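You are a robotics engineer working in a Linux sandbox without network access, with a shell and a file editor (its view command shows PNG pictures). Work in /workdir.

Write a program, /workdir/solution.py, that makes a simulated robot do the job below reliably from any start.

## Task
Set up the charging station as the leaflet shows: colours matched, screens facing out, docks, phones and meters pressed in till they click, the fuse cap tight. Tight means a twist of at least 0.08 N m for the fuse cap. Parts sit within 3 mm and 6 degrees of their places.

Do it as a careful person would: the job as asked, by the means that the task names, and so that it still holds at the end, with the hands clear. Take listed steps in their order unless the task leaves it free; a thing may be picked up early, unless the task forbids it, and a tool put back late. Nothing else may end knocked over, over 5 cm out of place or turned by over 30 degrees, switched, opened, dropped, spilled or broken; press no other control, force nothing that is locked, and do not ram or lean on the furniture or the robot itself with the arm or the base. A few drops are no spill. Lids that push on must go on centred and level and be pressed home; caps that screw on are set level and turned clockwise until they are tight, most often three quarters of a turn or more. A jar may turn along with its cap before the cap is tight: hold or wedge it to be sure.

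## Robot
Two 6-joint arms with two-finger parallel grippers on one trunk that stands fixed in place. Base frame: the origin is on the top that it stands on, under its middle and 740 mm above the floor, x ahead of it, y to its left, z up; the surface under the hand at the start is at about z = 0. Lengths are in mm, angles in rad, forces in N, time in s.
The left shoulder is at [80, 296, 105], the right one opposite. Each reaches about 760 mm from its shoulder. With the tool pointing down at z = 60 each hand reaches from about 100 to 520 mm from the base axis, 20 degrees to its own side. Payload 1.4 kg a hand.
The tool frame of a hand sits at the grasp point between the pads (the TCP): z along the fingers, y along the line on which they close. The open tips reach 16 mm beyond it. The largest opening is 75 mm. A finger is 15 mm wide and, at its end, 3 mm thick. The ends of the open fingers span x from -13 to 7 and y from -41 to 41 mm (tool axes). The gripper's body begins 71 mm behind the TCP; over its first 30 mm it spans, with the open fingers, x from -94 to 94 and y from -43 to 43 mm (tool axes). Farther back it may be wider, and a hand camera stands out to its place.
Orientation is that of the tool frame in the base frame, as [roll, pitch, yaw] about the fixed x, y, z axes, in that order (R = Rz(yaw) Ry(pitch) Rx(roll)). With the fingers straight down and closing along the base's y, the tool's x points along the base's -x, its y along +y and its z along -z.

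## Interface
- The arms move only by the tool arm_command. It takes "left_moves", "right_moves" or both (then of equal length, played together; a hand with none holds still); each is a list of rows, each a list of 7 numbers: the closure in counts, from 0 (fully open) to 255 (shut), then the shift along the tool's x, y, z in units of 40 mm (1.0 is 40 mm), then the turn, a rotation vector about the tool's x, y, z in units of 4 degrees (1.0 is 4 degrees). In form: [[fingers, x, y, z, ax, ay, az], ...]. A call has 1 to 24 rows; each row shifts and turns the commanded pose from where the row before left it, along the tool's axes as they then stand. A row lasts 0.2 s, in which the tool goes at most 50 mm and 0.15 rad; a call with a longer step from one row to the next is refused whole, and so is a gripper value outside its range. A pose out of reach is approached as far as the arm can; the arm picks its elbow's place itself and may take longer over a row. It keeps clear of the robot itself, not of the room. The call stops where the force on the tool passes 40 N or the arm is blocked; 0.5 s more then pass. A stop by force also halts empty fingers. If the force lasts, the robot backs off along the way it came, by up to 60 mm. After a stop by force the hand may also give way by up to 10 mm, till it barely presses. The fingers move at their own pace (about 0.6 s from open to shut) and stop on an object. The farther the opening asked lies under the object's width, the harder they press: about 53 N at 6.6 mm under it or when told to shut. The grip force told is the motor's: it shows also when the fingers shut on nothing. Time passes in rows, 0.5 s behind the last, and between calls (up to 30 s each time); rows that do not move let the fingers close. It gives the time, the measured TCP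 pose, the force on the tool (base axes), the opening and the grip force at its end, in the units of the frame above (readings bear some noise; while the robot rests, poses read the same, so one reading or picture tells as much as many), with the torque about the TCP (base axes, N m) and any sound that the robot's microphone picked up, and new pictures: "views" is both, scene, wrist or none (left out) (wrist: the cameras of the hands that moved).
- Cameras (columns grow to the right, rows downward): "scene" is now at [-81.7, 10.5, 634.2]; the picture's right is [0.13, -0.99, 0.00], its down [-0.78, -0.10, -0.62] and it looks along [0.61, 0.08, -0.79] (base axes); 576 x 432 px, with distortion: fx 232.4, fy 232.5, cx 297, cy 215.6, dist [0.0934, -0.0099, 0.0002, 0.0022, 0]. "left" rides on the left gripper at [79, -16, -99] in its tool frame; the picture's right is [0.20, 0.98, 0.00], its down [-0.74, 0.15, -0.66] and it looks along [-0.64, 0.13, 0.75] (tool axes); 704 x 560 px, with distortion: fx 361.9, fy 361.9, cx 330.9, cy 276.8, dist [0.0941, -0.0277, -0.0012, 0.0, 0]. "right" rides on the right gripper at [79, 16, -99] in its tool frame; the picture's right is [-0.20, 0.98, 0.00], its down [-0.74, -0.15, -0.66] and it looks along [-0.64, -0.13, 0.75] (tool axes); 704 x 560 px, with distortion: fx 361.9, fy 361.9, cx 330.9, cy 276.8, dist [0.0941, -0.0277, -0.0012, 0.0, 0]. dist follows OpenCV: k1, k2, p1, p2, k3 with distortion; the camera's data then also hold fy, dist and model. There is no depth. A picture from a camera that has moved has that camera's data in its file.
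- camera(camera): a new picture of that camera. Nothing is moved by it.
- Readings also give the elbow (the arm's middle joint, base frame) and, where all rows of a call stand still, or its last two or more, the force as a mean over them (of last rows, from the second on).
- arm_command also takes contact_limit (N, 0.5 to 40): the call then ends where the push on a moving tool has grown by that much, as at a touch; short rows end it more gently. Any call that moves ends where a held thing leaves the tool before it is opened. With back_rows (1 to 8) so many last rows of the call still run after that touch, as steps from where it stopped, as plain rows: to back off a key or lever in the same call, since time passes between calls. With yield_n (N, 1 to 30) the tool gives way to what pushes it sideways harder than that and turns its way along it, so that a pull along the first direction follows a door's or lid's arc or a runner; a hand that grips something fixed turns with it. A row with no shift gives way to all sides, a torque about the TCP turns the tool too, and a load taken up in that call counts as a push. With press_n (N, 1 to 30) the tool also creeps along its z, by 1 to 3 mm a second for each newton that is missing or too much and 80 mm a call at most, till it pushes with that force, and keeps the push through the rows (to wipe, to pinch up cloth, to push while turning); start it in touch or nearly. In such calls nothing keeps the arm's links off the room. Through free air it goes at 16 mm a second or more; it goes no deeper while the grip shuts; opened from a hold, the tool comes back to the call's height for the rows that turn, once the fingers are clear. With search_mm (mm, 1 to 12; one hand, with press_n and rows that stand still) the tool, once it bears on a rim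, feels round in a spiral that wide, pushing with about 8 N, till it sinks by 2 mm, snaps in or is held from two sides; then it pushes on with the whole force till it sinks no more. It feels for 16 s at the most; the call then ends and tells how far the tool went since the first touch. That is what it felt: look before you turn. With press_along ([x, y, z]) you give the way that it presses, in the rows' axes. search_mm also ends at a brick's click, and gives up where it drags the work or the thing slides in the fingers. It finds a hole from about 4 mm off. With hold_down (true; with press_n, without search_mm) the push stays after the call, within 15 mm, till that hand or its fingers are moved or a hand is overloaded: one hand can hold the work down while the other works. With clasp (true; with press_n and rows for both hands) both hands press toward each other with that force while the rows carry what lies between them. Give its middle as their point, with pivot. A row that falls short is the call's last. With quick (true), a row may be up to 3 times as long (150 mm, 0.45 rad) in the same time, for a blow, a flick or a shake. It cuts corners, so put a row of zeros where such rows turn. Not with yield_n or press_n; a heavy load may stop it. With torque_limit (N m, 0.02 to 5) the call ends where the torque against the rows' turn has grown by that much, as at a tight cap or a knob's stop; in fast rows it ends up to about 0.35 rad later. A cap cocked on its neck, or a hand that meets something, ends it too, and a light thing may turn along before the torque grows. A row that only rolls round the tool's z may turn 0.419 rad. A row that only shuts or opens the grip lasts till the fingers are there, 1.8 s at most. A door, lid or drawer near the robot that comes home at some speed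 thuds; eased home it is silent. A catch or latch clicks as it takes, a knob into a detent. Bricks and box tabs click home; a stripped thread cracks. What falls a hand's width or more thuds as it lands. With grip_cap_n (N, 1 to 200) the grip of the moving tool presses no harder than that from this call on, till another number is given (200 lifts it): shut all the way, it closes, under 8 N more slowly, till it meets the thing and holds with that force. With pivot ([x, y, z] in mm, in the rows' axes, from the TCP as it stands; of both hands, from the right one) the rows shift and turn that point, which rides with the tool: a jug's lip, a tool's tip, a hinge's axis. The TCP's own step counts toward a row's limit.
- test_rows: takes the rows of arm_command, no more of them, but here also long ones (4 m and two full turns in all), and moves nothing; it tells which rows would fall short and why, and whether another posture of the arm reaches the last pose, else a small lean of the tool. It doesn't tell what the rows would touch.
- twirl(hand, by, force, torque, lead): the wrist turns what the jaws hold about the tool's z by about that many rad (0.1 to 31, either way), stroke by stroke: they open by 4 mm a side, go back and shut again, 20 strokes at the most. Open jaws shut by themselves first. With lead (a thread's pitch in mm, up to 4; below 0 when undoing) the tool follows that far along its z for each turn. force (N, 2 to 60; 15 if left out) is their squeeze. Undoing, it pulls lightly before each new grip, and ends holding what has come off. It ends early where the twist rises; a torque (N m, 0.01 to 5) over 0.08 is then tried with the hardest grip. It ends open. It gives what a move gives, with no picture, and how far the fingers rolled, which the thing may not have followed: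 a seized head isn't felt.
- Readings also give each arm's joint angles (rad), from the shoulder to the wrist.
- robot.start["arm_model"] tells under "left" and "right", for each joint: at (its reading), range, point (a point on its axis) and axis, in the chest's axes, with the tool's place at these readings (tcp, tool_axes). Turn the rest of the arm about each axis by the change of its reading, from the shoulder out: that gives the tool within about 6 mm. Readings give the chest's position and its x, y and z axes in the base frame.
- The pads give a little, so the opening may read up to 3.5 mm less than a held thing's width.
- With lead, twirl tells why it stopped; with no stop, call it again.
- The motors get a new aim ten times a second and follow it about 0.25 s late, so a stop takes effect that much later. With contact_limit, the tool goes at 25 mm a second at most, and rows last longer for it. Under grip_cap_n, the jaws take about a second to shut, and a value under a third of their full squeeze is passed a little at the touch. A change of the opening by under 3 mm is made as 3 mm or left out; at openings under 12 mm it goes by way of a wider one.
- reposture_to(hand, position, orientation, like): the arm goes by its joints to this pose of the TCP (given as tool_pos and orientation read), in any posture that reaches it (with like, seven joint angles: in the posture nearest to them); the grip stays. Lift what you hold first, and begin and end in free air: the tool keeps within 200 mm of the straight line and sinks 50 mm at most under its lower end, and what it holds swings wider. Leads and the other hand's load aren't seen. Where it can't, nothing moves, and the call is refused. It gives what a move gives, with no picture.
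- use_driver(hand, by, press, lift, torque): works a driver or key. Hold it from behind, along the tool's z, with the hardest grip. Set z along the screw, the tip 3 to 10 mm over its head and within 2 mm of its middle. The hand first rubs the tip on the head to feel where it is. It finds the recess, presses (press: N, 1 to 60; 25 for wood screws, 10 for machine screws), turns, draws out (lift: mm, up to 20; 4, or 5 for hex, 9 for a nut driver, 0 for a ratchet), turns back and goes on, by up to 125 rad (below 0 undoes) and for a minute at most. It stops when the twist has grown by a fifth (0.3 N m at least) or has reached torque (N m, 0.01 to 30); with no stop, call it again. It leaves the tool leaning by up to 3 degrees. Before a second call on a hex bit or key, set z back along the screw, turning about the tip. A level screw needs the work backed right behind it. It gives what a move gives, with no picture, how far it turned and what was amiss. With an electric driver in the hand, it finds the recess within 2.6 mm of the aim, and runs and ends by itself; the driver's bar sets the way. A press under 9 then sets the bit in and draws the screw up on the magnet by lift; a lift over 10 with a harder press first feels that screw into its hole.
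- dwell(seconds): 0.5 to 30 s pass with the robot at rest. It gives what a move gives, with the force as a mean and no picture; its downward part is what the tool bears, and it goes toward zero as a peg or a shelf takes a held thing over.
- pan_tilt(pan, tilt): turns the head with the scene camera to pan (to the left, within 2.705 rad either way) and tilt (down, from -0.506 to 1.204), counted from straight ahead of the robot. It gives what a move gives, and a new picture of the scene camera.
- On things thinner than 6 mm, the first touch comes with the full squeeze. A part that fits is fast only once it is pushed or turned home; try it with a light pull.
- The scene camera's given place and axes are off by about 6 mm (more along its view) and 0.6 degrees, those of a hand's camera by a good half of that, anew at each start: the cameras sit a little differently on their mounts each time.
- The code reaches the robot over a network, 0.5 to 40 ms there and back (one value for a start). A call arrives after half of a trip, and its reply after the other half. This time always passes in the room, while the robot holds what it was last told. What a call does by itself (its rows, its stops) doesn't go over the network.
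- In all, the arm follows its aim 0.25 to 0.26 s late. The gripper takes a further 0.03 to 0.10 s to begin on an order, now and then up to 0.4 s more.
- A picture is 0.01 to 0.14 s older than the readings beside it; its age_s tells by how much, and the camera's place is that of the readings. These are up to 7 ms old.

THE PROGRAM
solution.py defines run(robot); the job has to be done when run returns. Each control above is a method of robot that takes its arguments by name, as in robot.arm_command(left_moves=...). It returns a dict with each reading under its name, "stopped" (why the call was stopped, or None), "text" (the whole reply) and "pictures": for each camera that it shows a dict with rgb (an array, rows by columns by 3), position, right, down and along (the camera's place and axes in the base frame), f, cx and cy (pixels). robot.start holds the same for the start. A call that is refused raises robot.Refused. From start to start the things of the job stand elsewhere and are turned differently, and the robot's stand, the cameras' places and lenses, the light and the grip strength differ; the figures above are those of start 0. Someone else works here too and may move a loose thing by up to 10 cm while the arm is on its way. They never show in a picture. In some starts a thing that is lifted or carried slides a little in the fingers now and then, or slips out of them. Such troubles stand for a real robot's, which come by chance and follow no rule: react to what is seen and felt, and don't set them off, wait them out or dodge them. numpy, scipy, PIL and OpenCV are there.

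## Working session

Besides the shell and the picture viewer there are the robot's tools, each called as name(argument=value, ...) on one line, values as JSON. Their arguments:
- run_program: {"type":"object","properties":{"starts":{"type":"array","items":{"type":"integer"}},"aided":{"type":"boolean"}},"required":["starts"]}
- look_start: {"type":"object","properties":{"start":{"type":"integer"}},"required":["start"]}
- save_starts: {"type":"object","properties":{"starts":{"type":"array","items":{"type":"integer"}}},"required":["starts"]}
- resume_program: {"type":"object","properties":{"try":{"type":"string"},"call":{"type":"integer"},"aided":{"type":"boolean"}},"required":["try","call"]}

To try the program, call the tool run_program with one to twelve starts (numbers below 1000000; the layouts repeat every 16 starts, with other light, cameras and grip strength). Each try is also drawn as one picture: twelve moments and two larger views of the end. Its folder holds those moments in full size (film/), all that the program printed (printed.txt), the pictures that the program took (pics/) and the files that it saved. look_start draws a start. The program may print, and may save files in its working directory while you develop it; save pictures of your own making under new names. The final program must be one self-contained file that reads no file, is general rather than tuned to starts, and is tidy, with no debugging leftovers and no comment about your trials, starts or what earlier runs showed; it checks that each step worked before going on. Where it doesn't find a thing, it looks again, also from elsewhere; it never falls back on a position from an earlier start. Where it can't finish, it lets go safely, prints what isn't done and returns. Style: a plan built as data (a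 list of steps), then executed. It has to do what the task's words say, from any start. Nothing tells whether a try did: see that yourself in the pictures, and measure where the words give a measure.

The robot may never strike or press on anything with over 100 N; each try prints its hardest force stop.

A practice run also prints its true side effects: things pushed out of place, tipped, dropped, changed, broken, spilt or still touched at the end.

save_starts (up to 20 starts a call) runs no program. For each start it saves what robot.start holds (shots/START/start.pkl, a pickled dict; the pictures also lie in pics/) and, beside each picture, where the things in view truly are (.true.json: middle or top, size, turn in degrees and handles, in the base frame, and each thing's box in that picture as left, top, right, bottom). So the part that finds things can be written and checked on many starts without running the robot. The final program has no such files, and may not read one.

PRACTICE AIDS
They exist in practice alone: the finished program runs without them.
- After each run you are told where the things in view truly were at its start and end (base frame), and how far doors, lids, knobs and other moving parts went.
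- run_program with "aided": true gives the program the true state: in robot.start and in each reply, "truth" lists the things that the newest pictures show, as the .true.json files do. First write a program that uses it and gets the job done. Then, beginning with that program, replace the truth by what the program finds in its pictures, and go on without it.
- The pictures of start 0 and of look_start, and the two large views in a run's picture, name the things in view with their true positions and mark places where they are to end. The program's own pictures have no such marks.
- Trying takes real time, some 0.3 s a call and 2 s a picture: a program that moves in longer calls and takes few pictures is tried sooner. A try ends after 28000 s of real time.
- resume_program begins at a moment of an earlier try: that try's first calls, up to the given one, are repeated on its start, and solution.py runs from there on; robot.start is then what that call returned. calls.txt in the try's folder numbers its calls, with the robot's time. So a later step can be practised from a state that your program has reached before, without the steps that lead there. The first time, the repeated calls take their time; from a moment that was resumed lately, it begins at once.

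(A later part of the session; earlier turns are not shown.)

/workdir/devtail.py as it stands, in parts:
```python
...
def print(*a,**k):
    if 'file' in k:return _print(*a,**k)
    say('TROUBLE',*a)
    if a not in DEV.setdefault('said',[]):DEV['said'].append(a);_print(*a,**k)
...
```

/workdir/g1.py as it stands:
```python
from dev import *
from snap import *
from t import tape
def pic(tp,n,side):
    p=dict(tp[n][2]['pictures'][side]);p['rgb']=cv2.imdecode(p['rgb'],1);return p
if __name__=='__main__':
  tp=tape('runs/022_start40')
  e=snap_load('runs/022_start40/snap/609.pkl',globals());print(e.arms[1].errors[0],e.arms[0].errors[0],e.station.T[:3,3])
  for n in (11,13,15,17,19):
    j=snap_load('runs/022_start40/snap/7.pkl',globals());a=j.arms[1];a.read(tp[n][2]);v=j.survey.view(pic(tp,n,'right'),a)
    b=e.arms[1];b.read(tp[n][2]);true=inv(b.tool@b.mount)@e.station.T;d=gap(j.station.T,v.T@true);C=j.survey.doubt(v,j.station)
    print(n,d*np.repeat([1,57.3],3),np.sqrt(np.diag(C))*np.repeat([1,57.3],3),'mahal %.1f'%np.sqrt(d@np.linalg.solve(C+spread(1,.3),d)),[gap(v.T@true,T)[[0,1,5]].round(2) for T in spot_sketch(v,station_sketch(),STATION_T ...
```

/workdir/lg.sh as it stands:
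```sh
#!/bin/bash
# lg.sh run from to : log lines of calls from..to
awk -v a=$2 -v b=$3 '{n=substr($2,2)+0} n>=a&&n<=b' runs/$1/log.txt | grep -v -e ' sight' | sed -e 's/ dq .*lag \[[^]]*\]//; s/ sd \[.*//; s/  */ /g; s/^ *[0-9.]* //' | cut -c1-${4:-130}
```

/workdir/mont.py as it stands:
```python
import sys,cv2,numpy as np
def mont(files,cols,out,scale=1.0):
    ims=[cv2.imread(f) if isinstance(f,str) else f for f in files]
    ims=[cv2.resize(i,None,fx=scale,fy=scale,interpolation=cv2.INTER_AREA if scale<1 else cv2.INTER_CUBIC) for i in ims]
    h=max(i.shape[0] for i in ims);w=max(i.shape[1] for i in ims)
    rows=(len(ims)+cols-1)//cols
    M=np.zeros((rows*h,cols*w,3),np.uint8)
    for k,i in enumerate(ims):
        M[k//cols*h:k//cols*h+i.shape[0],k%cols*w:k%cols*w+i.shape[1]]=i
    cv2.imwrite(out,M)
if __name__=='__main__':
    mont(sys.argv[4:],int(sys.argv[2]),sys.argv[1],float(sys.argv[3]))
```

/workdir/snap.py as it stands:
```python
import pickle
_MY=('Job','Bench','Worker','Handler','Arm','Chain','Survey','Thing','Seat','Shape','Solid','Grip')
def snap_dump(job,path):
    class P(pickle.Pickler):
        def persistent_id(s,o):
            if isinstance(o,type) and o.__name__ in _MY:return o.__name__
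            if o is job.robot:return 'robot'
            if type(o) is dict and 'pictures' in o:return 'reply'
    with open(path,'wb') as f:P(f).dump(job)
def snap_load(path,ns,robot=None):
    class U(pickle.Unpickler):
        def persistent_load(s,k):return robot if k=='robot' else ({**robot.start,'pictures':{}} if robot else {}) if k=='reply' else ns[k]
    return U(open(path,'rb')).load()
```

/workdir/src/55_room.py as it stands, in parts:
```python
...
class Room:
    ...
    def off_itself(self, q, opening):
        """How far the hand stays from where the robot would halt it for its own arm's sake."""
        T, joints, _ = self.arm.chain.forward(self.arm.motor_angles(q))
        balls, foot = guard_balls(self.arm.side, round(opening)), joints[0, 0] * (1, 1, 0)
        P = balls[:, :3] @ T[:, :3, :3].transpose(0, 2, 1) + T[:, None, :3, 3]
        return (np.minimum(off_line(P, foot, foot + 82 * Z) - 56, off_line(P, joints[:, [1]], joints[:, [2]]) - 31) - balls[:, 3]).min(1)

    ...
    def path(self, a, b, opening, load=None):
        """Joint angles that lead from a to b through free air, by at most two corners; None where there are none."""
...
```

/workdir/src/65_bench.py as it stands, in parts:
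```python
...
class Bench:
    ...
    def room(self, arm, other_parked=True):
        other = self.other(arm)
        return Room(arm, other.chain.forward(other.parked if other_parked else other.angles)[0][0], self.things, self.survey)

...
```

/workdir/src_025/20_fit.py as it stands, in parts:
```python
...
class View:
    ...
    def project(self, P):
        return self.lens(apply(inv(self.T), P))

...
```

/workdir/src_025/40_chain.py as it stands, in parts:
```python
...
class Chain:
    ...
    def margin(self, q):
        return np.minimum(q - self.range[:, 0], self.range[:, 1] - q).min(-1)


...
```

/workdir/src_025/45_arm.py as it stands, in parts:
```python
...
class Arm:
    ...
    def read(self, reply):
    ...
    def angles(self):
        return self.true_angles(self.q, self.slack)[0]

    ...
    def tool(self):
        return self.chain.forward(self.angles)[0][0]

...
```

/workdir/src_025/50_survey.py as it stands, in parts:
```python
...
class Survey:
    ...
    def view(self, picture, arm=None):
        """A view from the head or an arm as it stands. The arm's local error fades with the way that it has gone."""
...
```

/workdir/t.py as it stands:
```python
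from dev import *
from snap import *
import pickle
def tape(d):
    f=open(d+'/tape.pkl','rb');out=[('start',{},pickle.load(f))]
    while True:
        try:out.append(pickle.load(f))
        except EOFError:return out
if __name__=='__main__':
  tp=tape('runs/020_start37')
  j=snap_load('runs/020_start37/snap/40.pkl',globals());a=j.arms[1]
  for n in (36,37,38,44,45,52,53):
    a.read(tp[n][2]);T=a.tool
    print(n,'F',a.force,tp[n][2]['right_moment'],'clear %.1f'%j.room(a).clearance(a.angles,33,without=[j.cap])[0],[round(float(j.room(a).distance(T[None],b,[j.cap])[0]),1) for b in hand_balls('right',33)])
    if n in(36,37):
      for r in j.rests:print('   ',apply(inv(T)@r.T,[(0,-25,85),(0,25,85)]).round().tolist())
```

run_program(starts=[35,40,47,50], aided=true)

```text
start 35: the program ran to its end; ended at 482 s after 204 calls; force stops 0; side effects: none; picture: runs/026_start35/film.png
truly, at the start (base frame, mm): back rest middle [375.0, -260.0, 51.0], turned -91.0 degrees; back rest middle [419.0, -261.0, 51.0], turned -91.0 degrees; back rest middle [463.0, -262.0, 51.0], turned -91.0 degrees; back rest middle [507.0, -262.0, 51.0], turned -91.0 degrees; red dock middle [200.0, 158.0, 14.0], turned -149.0 degrees; red phone middle [322.0, 382.0, 70.0], turned -73.0 degrees; plug-in meter middle [282.0, 2.0, 41.0], turned -81.0 degrees; yellow dock middle [212.0, 5.0, 15.0], turned 89.0 degrees; yellow phone middle [422.0, 414.0, 70.0], turned -73.0 degrees; plug-in meter middle [290.0, -45.0, 41.0], turned -81.0 degrees; green dock middle [511.0, 110.0, 15.0], turned 2.0 degrees; green phone middle [273.0, 367.0, 70.0], turned -73.0 degrees; plug-in meter middle [298.0, -93.0, 41.0], turned -81.0 degrees; blue dock middle [296.0, 140.0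, 15.0], turned 0.0 degrees; blue phone middle [372.0, 398.0, 70.0], turned -73.0 degrees; plug-in meter middle [306.0, -140.0, 41.0], turned -81.0 degrees
truly, at the end (base frame, mm): back rest middle [375.0, -260.0, 51.0], turned -91.0 degrees; back rest middle [419.0, -261.0, 51.0], turned -91.0 degrees; back rest middle [463.0, -262.0, 51.0], turned -91.0 degrees; back rest middle [507.0, -262.0, 51.0], turned -91.0 degrees; fuse middle [313.0, -188.0, 24.0], turned -81.0 degrees; red dock middle [221.0, -83.0, 15.0], turned 152.0 degrees; red phone middle [322.0, 382.0, 70.0], turned -73.0 degrees; plug-in meter middle [282.0, 2.0, 41.0], turned -81.0 degrees; yellow dock middle [212.0, 5.0, 15.0], turned 89.0 degrees; yellow phone middle [422.0, 414.0, 70.0], turned -73.0 degrees; plug-in meter middle [290.0, -45.0, 41.0], turned -81.0 degrees; green dock middle [338.0, -11.0, 15.0], turned -120.0 degrees; green phone middle [273.0, 367.0, 70.0], turned -73.0 degrees; plug-in meter middle [298.0, -93.0, 41.0], turned -81.0 degrees; blue dock middle [352.0, -12.0, 42.0], turned -30.0 degrees; blue phone middle [372.0, 398.0, 70.0], turned -73.0 degrees
red #30 face 0 [241. 254.  14.] legs 0 4 s yaw -165 [([250.0, 252.0, 15.0], -166.0, 0)]
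yellow #82 the yellow dock was not found [([212.0, 5.0, 15.0], 89.0, 6)]
green #113 face 4 [183. 301.  20.] legs 1 34 s yaw -30 [([190.0, 425.0, 13.0], -31.0, 0)]
blue #129 face 0 [234. 135.  15.] legs 0 5 s yaw 27 [([242.0, 132.0, 15.0], 26.0, 0)]
red #147 face 0 [218. -81.  16.] legs 0 10 s yaw 153 [([221.0, -83.0, 15.0], 152.0, 0)]
green #169 face 0 [333.  -7.  15.] legs 0 16 s yaw -119 [([339.0, -12.0, 15.0], -120.0, 0)]
^^^^^^^^^
  File "solution.py", line 281, in sample
    return cv2.remap(image, uv[..., 0], uv[..., 1], cv2.INTER_LINEAR, borderMode=cv2.BORDER_REPLICATE)
           ~~~~~~~~~^^^^^^^^^^^^^^^^^^^^^^^^^^^^^^^^^^^^^^^^^^^^^^^^^^^^^^^^^^^^^^^^^^^^^^^^^^^^^^^^^^
cv2.error: OpenCV(4.12.0) /io/opencv/modules/imgproc/src/imgwarp.cpp:1703: error: (-215:Assertion failed) !_map1.empty() in function 'remap'


clock 482 calls 204 cpu 115

start 40: the program ran to its end; ended at 689 s after 314 calls; force stops 0; side effects: none; picture: runs/026_start40/film.png
truly, at the start (base frame, mm): back rest middle [354.0, -257.0, 51.0], turned -94.0 degrees; back rest middle [398.0, -260.0, 51.0], turned -94.0 degrees; back rest middle [441.0, -263.0, 51.0], turned -94.0 degrees; back rest middle [485.0, -266.0, 51.0], turned -94.0 degrees; fuse middle [285.0, -225.0, 24.0], turned -69.0 degrees; red dock middle [486.0, -163.0, 15.0], turned -179.0 degrees; red phone middle [392.0, 394.0, 70.0], turned -63.0 degrees; plug-in meter middle [216.0, -46.0, 41.0], turned -69.0 degrees; yellow dock middle [245.0, 152.0, 15.0], turned 177.0 degrees; yellow phone middle [484.0, 442.0, 70.0], turned -63.0 degrees; plug-in meter middle [233.0, -91.0, 41.0], turned -69.0 degrees; green dock middle [266.0, 298.0, 15.0], turned 103.0 degrees; green phone middle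 [345.0, 371.0, 70.0], turned -63.0 degrees; plug-in meter middle [250.0, -135.0, 41.0], turned -69.0 degrees; blue dock middle [230.0, 367.0, 15.0], turned 177.0 degrees; blue phone middle [438.0, 418.0, 70.0], turned -63.0 degrees
truly, at the end (base frame, mm): back rest middle [354.0, -257.0, 51.0], turned -94.0 degrees; back rest middle [398.0, -260.0, 51.0], turned -94.0 degrees; back rest middle [441.0, -263.0, 51.0], turned -94.0 degrees; back rest middle [485.0, -266.0, 51.0], turned -94.0 degrees; fuse middle [285.0, -225.0, 24.0], turned -69.0 degrees; red dock middle [250.0, 193.0, 15.0], turned -4.0 degrees; red phone middle [392.0, 394.0, 70.0], turned -63.0 degrees; plug-in meter middle [216.0, -46.0, 41.0], turned -69.0 degrees; yellow dock middle [188.0, 169.0, 16.0], turned -99.0 degrees; yellow phone middle [484.0, 442.0, 70.0], turned -63.0 degrees; plug-in meter middle [233.0, -91.0, 41.0], turned -69.0 degrees; green dock middle [212.0, 106.0, 15.0], turned -48.0 degrees; green phone middle [345.0, 370.0, 70.0], turned -63.0 degrees; blue dock middle [259.0, 431.0, 15.0], turned -93.0 degrees; blue phone middle [438.0, 418.0, 70.0], turned -63.0 degrees; plug-in meter middle [268.0, -180.0, 41.0], turned -69.0 degrees
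red #76 face 5 [285.  -7.  15.] legs 3 107 s yaw 99 [([204.0, -230.0, 15.0], 96.0, 0)]
yellow #93 face 0 [230.  73.  15.] legs 0 4 s yaw -101 [([221.0, 69.0, 15.0], -103.0, 0)]
green #110 face 0 [211. 132.  14.] legs 0 4 s yaw -10 [([204.0, 128.0, 15.0], -12.0, 0)]
the arm was stopped on its way; trying another way
blue #181 face 5 [127. 413.  14.] legs 3 128 s yaw 149 [([88.0, -129.0, 13.0], 147.0, 0)]
red #214 face 1 [272. 220.  15.] legs 1 39 s yaw -1 [([250.0, 192.0, 15.0], -3.0, 0)]
yellow #230 no grip was found for the yellow dock [([188.0, 169.0, 16.0], -99.0, 90)]
green #242 the green dock slipped out of the hand [([212.0, 106.0, 15.0], -48.0, 0)]
blue #291 face 5 [285.  -6.  14.] legs 2 75 s yaw -90 [([259.0, 431.0, 15.0], -93.0, 0)]
cap #313 []
clock 689 calls 314 cpu 163

start 47: the program ran to its end; ended at 450 s after 197 calls; force stops 0; side effects: none; picture: runs/026_start47/film.png
truly, at the start (base frame, mm): back rest middle [325.0, -81.0, 51.0], turned -88.0 degrees; back rest middle [369.0, -79.0, 51.0], turned -88.0 degrees; back rest middle [413.0, -78.0, 51.0], turned -88.0 degrees; back rest middle [457.0, -77.0, 51.0], turned -88.0 degrees; red dock middle [231.0, 134.0, 15.0], turned -59.0 degrees; red phone middle [322.0, 431.0, 70.0], turned -89.0 degrees; plug-in meter middle [207.0, 66.0, 41.0], turned -87.0 degrees; yellow dock middle [250.0, 279.0, 15.0], turned 12.0 degrees; yellow phone middle [426.0, 433.0, 70.0], turned -89.0 degrees; plug-in meter middle [209.0, 18.0, 41.0], turned -87.0 degrees; green dock middle [184.0, 297.0, 15.0], turned -28.0 degrees; green phone middle [270.0, 430.0, 70.0], turned -89.0 degrees; plug-in meter middle [212.0, -30.0, 41.0], turned -87.0 degrees; blue dock middle [318.0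, 578.0, 14.0], turned 94.0 degrees; blue phone middle [374.0, 432.0, 70.0], turned -89.0 degrees; plug-in meter middle [214.0, -78.0, 41.0], turned -87.0 degrees
truly, at the end (base frame, mm): back rest middle [325.0, -81.0, 51.0], turned -88.0 degrees; back rest middle [369.0, -79.0, 51.0], turned -88.0 degrees; back rest middle [413.0, -78.0, 51.0], turned -88.0 degrees; back rest middle [457.0, -77.0, 51.0], turned -88.0 degrees; red dock middle [255.0, 257.0, 15.0], turned -17.0 degrees; red phone middle [322.0, 431.0, 70.0], turned -89.0 degrees; plug-in meter middle [207.0, 66.0, 41.0], turned -87.0 degrees; yellow dock middle [279.0, 524.0, 15.0], turned 178.0 degrees; yellow phone middle [426.0, 433.0, 70.0], turned -89.0 degrees; plug-in meter middle [209.0, 18.0, 41.0], turned -87.0 degrees; green dock middle [184.0, 297.0, 15.0], turned -28.0 degrees; green phone middle [270.0, 430.0, 70.0], turned -89.0 degrees; plug-in meter middle [212.0, -30.0, 41.0], turned -87.0 degrees; blue dock middle [252.0, 215.0, 15.0], turned -47.0 degrees; blue phone middle [374.0, 432.0, 70.0], turned -89.0 degrees; plug-in meter middle [214.0, -78.0, 41.0], turned -87.0 degrees
red #32 face 0 [265. 125.  14.] legs 0 9 s yaw -180 [([259.0, 126.0, 15.0], -180.0, 0)]
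yellow #79 face 5 [195.  98.  15.] legs 2 77 s yaw 89 [([217.0, 525.0, 15.0], 89.0, 0)]
green #88 the fingers missed the green dock [([184.0, 297.0, 15.0], -28.0, 0)]
blue #106 face 0 [260. 216.  14.] legs 0 4 s yaw -48 [([254.0, 217.0, 15.0], -48.0, 0)]
red #123 face 0 [261. 256.  14.] legs 0 4 s yaw -17 [([255.0, 257.0, 15.0], -17.0, 0)]
yellow #173 face 5 [168. 419.  14.] legs 2 90 s yaw 178 [([279.0, 524.0, 15.0], 178.0, 0)]
blue #176 no grip was found for the blue dock [([252.0, 215.0, 15.0], -47.0, 0)]
cap #196 []
clock 449 calls 197 cpu 128

start 50: the program ran to its end; ended at 385 s after 181 calls; force stops 0; side effects: none; picture: runs/026_start50/film.png
truly, at the start (base frame, mm): back rest middle [341.0, -222.0, 51.0], turned -105.0 degrees; back rest middle [384.0, -233.0, 51.0], turned -105.0 degrees; back rest middle [426.0, -244.0, 51.0], turned -105.0 degrees; back rest middle [469.0, -255.0, 51.0], turned -105.0 degrees; red dock middle [275.0, -136.0, 15.0], turned -139.0 degrees; red phone middle [432.0, 392.0, 70.0], turned -78.0 degrees; plug-in meter middle [167.0, -33.0, 41.0], turned -77.0 degrees; yellow dock middle [317.0, 302.0, 15.0], turned -75.0 degrees; yellow phone middle [533.0, 414.0, 70.0], turned -78.0 degrees; plug-in meter middle [178.0, -80.0, 41.0], turned -77.0 degrees; green dock middle [159.0, 158.0, 15.0], turned -7.0 degrees; green phone middle [381.0, 381.0, 70.0], turned -78.0 degrees; plug-in meter middle [189.0, -126.0, 41.0], turned -77.0 degrees; blue dock middle [99.0, 143.0, 13.0], turned 158.0 degrees; blue phone middle [482.0, 403.0, 70.0], turned -78.0 degrees; plug-in meter middle [200.0, -173.0, 41.0], turned -77.0 degrees
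truly, at the end (base frame, mm): back rest middle [341.0, -222.0, 51.0], turned -105.0 degrees; red dock middle [273.0, 297.0, 16.0], turned -47.0 degrees; red phone middle [432.0, 392.0, 70.0], turned -78.0 degrees; plug-in meter middle [167.0, -33.0, 41.0], turned -77.0 degrees; yellow dock middle [146.0, 109.0, 14.0], turned -19.0 degrees; yellow phone middle [533.0, 414.0, 70.0], turned -78.0 degrees; plug-in meter middle [178.0, -80.0, 41.0], turned -77.0 degrees; green dock middle [289.0, 422.0, 15.0], turned 147.0 degrees; green phone middle [381.0, 381.0, 70.0], turned -78.0 degrees; plug-in meter middle [189.0, -126.0, 41.0], turned -77.0 degrees; blue dock middle [290.0, -81.0, 16.0], turned -86.0 degrees; blue phone middle [482.0, 403.0, 70.0], turned -78.0 degrees; plug-in meter middle [200.0, -173.0, 41.0], turned -77.0 degrees; fuse cap middle [234.0, -16.0, 12.0], turned -72.0 degrees; meter holder middle [189.0, -126.0, 11.0], turned -77.0 degrees; back rest holder middle [405.0, -239.0, 14.0], turned -105.0 degrees
red #30 no grip was found for the red dock [([273.0, 297.0, 16.0], -47.0, 90)]
yellow #47 face 0 [169.  71.  16.] legs 0 3 s yaw 176 [([171.0, 70.0, 15.0], 175.0, 0)]
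green #63 face 0 [281.  92.  14.] legs 0 3 s yaw -78 [([283.0, 87.0, 15.0], -79.0, 0)]
blue #82 face 0 [258. 369.  15.] legs 0 3 s yaw 8 [([264.0, 363.0, 15.0], 7.0, 0)]
yellow #98 face 0 [143. 112.  16.] legs 0 4 s yaw -18 [([146.0, 109.0, 14.0], -19.0, 5)]
green #142 face 3 [206. 201.  21.] legs 2 62 s yaw 147 [([289.0, 422.0, 15.0], 147.0, 0)]
blue #161 no grip was found for the blue dock [([290.0, -81.0, 16.0], -86.0, 90)]
cap #180 [([234.0, -16.0, 12.0], -72.0, 90)]
clock 385 calls 181 cpu 103
```

```bash
cd /workdir && grep -n -B8 -A3 "arm was stopped" runs/026_start40/log.txt | cut -c1-260; echo; ./lg.sh 026_start47 79 88 200; ./lg.sh 026_start35 30 50 150 | grep yellow | head
```

```text
209- 346.2 #149    fit blue dock NO 214 0.58 [ 0.43 -0.03 -1.07  0.18 -0.14 -0.53]
210- 347.5 #150     move r 0.2 err [ 0.93 -0.52 -0.18] dq [-3. -1.  1. -0.  1. -0.] lag [ -3.  11.  13. -14.  -0.  11.] 
211- 348.4 #151     fingers 0 27.2 54.7
212- 349.5 #152     move r 0.15 err [0.38 1.1  0.88] dq [ 0.  1. -2. -2. -0.  0.] lag [ -0. -11. -13.  14.   1.  -0.] 
213- 349.5 #152    held True 115 0.78 [-0.11  0.05 -2.41  0.39  0.54 -0.04]
214- 349.5 #152    fit station ok 114 0.95 [-0.74  0.64  0.33  0.02 -0.05  0.14]
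215- 350.9 #153     move r 0.3 err [0.46 0.47 0.04] dq [-1.  1.  0. -3. -0.  0.] lag [  1. -11. -15.  16.   1.   0.] 
216- 359.1 #156     move r 0.7 err [ 2.55 -2.91  3.86] dq [-89. -59. -22.  15. -55.   9.] lag [ 0.  1.  2. -1. -1. -0.] out of reach
217: 359.1 #156 TROUBLE the arm was stopped on its way; trying another way
218- 366.4 #159     move r 0.7 err [-1.68 -0.43 -0.99] dq [ 2.  3. -0.  3. -4. -1.] lag [  4.   7.  15. -18.  -7.  12.] 
219- 366.4 #159    held True 113 0.81 [ 0.3  -0.53 -1.36  1.12 -0.32 -0.08]
220- 366.4 #159    fit station ok 150 0.92 [ 0.43 -0.51  0.02 -0.17 -0.09 -0.05]

#79 move l 0.25 err [0.32 0.73 0.22] 
#79 fit station NO 23 0.74 [-3.03 2.39 -7.55 0.62 0.82 0.01]
#79 fit yellow dock ok 170 1.00 [ 0.05 -0. 0. -0. -0.12 0.01]
#80 STEP drop green
#82 move l 1.0 err [-0.25 0.56 -0.24] 
#82 fit station ok 102 1.00 [-2.08 1.08 -2.62 0.4 0.39 -0.24]
#82 fit green dock ok 105 0.91 [ 0.54 -0.53 0.29 0.13 0.14 2.5 ]
#82 ROUTE green dock [189.54 296.22 1.4 ] 63 [('left', 't20 z25 w40', array([395.48, 153.37]))]
#84 move l 1.0 err [ 0.3 -1.38 0.34] 
#84 fit station ok 216 0.97 [-0.23 1.04 -0.5 0.33 0.05 -0.02]
#84 fit green dock ok 130 0.85 [0.44 0.36 0.08 0.15 0.63 0.47]
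#85 move l 0.3 err [-0.17 -1.14 25.12] out of reach
#85 fit station ok 160 0.95 [-0.47 -0.6 0.05 0.04 0.06 -0.13]
#85 fit green dock ok 141 0.80 [ 0.07 0.14 -0. -0.03 0.19 0.44]
#86 move l 0.2 err [-0.24 -0.83 30.03] out of reach
#88 fingers 51 51.1 0.1
#31 STEP drop yellow
```

```bash
cd /workdir && grep -h "TEXT" runs/026_start47/log.txt | cut -c1-420 | head -4; grep -h "TEXT" runs/026_start40/log.txt | cut -c1-420 | head -4; grep -c "TEXT" runs/026_start*/log.txt; sed -n '/STEP drop green/,+0p' runs/026_start47/log.txt | head -1; python - <<'E'
from dev import *
from snap import *
from t import tape
for d,s,n,side in(('47',82,85,0),('40',153,156,1)):
    tp=tape('runs/026_start'+d);import glob,os
    sn=max(x for x in [int(os.path.basename(p)[:-4]) for p in glob.glob('runs/026_start%s/snap/*.pkl'%d)] if x<=n)
    j=snap_load('runs/026_start%s/snap/%d.pkl'%(d,sn),globals());a=j.arms[side]
    for m in (n-1,n,n+1):
        a.read(tp[m][2]);print(d,m,tp[m][0],a.q,a.tool[:3,3],'margin %.2f'%a.chain.margin(a.q),'self %.1f'%j.room(a).off_itself(a.angles[None],a.opening)[0])
E
```

```text
 535.7 #242    TEXT arm_command stopped in row 4 (right hand): the held thing left the tool; the commanded pose is now the measured one ['stopped in row 4 (right hand): the held thing left the tool; the commanded pose is now the measured one']
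runs/026_start35/log.txt:0
runs/026_start40/log.txt:1
runs/026_start47/log.txt:0
runs/026_start50/log.txt:0
 187.0 #80 STEP drop green
47 84 arm_command [ 0.21 -0.63  2.39  1.31  1.94  1.3 ] [187.29 289.54  86.06] margin 0.22 self 16.5
47 85 arm_command [ 0.2  -0.63  2.48  1.22  1.94  1.29] [187.43 291.01  62.52] margin 0.32 self 9.8
47 86 arm_command [ 0.2  -0.63  2.48  1.22  1.94  1.29] [187.37 290.87  62.5 ] margin 0.32 self 9.7
40 155 arm_command [ 1.49 -0.55  2.48  1.25  1.86 -1.13] [ 153.27 -178.71   82.28] margin 0.29 self 31.3
40 156 arm_command [ 1.82 -0.34  2.56  1.19  2.03 -1.16] [ 136.29 -161.69   60.34] margin 0.34 self 24.4
40 157 reposture_to [ 1.82 -0.34  2.56  1.2   2.03 -1.16] [ 136.44 -162.18   60.39] margin 0.34 self 24.1
```

```bash
cd /workdir && python - <<'E'
from dev import *
from t import tape
for d,n in(('47',85),('47',86),('40',155),('40',156)):
    tp=tape('runs/026_start'+d);print(d,n,len([v for k,v in tp[n][1].items() if 'moves' in k][0]),[l for l in tp[n][2]['text'].splitlines() if 'reach' in l or 'stops' in l])
E
sed -n 1,40p selfc3.py | cut -c1-250
```

```text
47 85 6 ["left hand out of reach, approached as far as the arm can: row 3 (row 3: the arm would meet the robot's body; short by 10.0 mm and 0.0 rad)"]
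47 86 6 ["left hand out of reach, approached as far as the arm can: row 1 (row 1: the arm would meet the robot's body; short by 10.0 mm and 0.017 rad)"]
40 155 24 []
40 156 10 ["right hand out of reach, approached as far as the arm can: row 7 (row 7: the arm would meet the robot's body; short by 4.0 mm and 0.07 rad)"]
from dev import *
from snap import *
from scipy.optimize import minimize
keep,L=pickle.load(open('self2.pkl','rb'))
j=snap_load('runs/022_start42/snap/373.pkl',globals());A={a.side:a for a in j.arms}
T=np.array([A[s].chain.forward(q)[0][0] for s,q,_ in keep]);J=np.array([A[s].chain.forward(q)[1][0] for s,q,_ in keep]);sg=np.array([1 if s=='left' else -1 for s,_,_ in keep])
def seg(P,a,b):
    d=(b-a)[:,None];v=P-a[:,None];t=np.clip((v*d).sum(2)/(d*d).sum(2),0,1);return norm(v-t[...,None]*d)
B=J[:,0]*(1,1,0);O=np.zeros_like(B)
def margin(x,detail=False):
    cx,cz,cr,sr,pr,fr,mr,rb,ru,rp,hb,wr,tr=x
    balls=np.array([(cx,0,cz,cr)]+[(*p,sr) for p in np.linspace((-20,0,-130),(cx,0,cz),5)[:-1]]+[(xx,y,-84,pr) for xx in(-80,-44,-8) for y in(-30,0,30)]+[(xx,y,z,fr) for xx,z in((0,-50),(-40,-50),(-85,-55)) for y in(-48,48)]+[(0,y,z,tr) for y in(-40,
    P=np.einsum('nij,kj->nki',T[:,:3,:3],balls[:,:3])+T[:,None,:3,3]
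    P[:,0]-=16*sg[:,None]*T[:,:3,1]
    P=np.concatenate([P,J[:,[3,4]]],1);r=np.r_[balls[:,3],wr,wr]
    D=np.stack([seg(P,B,B+(0,0,hb))-rb,seg(P,J[:,1],J[:,2])-ru,seg(P,O,O+(0,0,600))-rp,seg(P,B*(1,-1,0),B*(1,-1,0)+(0,0,hb))-rb],1)-r
    return D if detail else D.min((1,2))
x0=np.array([87,-108,30,25,30,12,40,50,32,20,105,35,5.])
def loss(x):
    m=margin(x);return (np.logaddexp(0,np.where(L,m,-m)/3).clip(0,5)*np.where(L,2,1)).sum()+((x-x0)**2).sum()/400
r=minimize(loss,x0,method='Powell',options=dict(maxfev=2500));x=r.x;m=margin(x);print(x.round(),r.fun)
for t in(0,3,6,10,15):print(t,'bad missed',(m[L]>t).sum(),'good lost',(m[~L]<t).sum())
for i in np.flatnonzero(L&(m>6)):print(keep[i][0],keep[i][1].round(1),int(m[i]),end=';')
```

```bash
cd /workdir && cat > /tmp/x.py <<'E'
import sys;sys.path.insert(0,'/workdir')
from g1 import *
import glob,os
rows=[]
for k,hi in(('50',180),('40',313),('47',196)):
    d='runs/026_start'+k;tp=tape(d);sn=sorted(int(os.path.basename(p)[:-4]) for p in glob.glob(d+'/snap/*.pkl'));j=snap_load(d+'/snap/%d.pkl'%sn[-1],globals());ims=[]
    for n in range(hi-22,hi+1):
        for i,s in enumerate(('left','right')):
          r=tp[n][2]
          if s in r['pictures']:
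            t=[t for t in r.get('truth') or [] if t['name']=='fuse cap']
            if t and r[s+'_finger_gap']>70:
                a=j.arms[i];a.read(r);v=j.survey.view(pic(tp,n,s),a);uv=v.project(np.array(t[0]['centre'],float)+{'50':(-2,6,0),'40':(8,8,0),'47':(6,0,0)}[k]).astype(int);print(k,n,t[0]['centre'],t[0]['tilt'],t[0]['yaw'])
                im=np.pad(v.image,((60,60),(60,60),(0,0)))[uv[1]+15:uv[1]+105,uv[0]+15:uv[0]+105][::-1,::-1,::-1]
                ims.append(cv2.resize((255*np.clip(im/.9,0,1)**.5).astype(np.uint8),(300,300),interpolation=cv2.INTER_CUBIC))
    ims=ims[-4:];rows.append(np.hstack(ims+[np.zeros((300,300,3),np.uint8)]*(4-len(ims))))
cv2.imwrite('v/a.png',np.vstack(rows))
E
python /tmp/x.py
```

```text
(no output)
```

View /workdir/v/a.png

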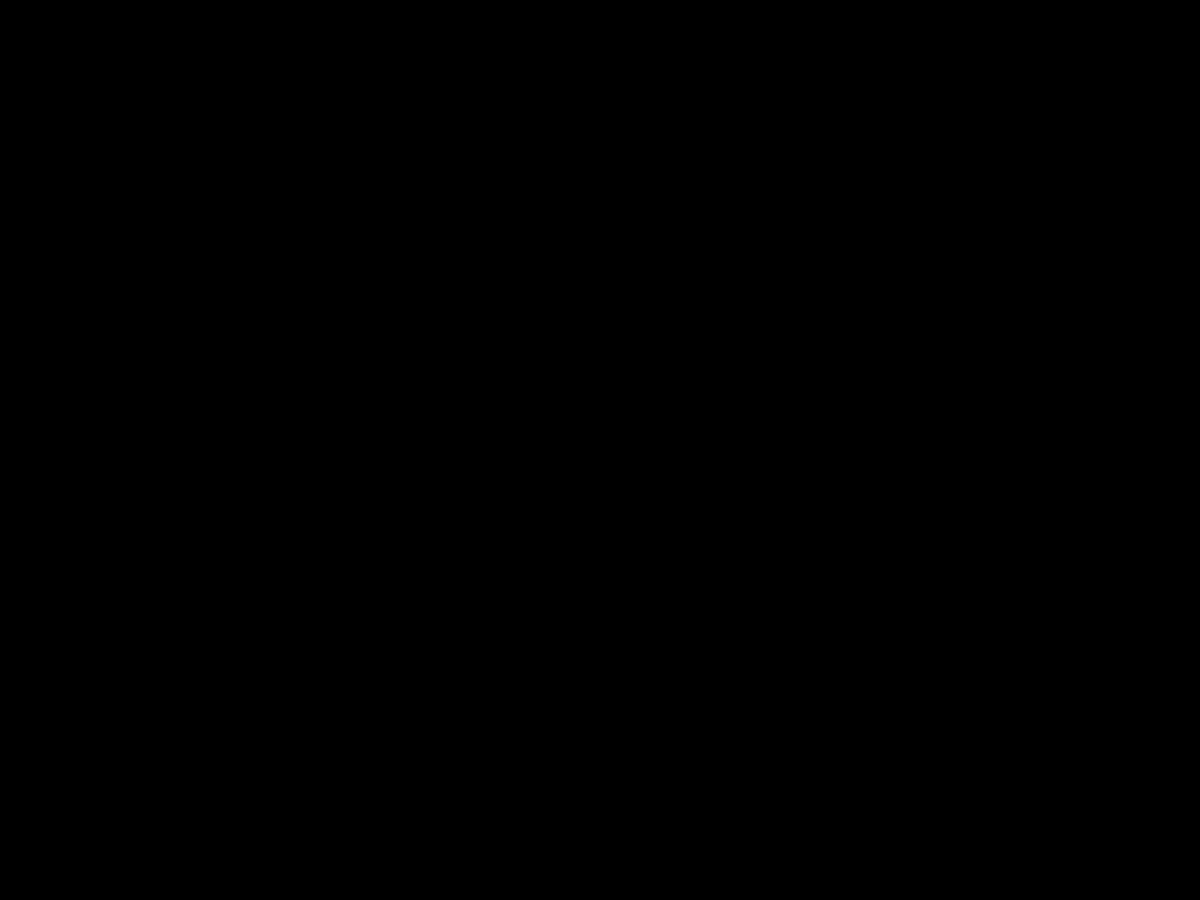

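```bash
cd /workdir && for k in 50 40 47; do tail -22 runs/026_start$k/log.txt | grep -E "cap|LOST" | tail -5 | cut -c1-150; done; cat > /tmp/x.py <<'E'
import sys;sys.path.insert(0,'/workdir')
from g1 import *
rows=[]
for k,hi in(('50',180),('40',313),('47',196)):
    d='runs/026_start'+k;tp=tape(d);ims=[]
    for n in range(hi-12,hi+1):
        for i,s in enumerate(('left','right')):
          r=tp[n][2]
          if s in r['pictures'] and r[s+'_finger_gap']>70:
                im=pic(tp,n,s)['rgb'][:280,170:490][::-1,::-1,::-1];ims.append((255*(im/255)**.6).astype(np.uint8))
    ims=ims[-3:];rows.append(np.hstack(ims+[np.zeros((280,320,3),np.uint8)]*(3-len(ims))))
cv2.imwrite('v/a.png',np.vstack(rows))
E
python /tmp/x.py
```

```text
 358.8 #164    fit fuse cap ok 55 0.93 [ 0.57  0.03  2.27 -0.05 -0.18  0.08]
 358.8 #164 ROUTE fuse cap [ 214.09 -283.89    1.89] 0 [('right', 't16 z17 w22', array([390.27, -80.38]))]
 363.2 #166    fit fuse cap ok 75 0.88 [-0.27  1.33  1.45 -0.34 -1.01  0.  ]
 364.8 #167    fit fuse cap ok 88 0.92 [ 0.17 -0.05  1.1  -0.65 -0.41 -0.61]
 375.1 #174 LOST fuse cap [285.88 -12.19  77.55]
 662.7 #298    fit fuse cap ok 75 0.89 [ 0.03  0.41 -0.14  0.03 -1.12 -0.55]
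 664.4 #299    fit fuse cap ok 85 0.87 [0.01 0.05 0.41 0.76 0.18 0.02]
 675.9 #307 LOST fuse cap [201.28 -80.41  69.97]
 427.3 #181    fit fuse cap ok 77 0.90 [-0.06  0.59  0.76  0.01 -0.96  0.14]
 429.1 #182    fit fuse cap ok 90 0.83 [ 0.1  -0.54  0.22  0.   -1.07 -0.17]
 439.4 #190 LOST fuse cap [199.97 221.34  65.03]
```

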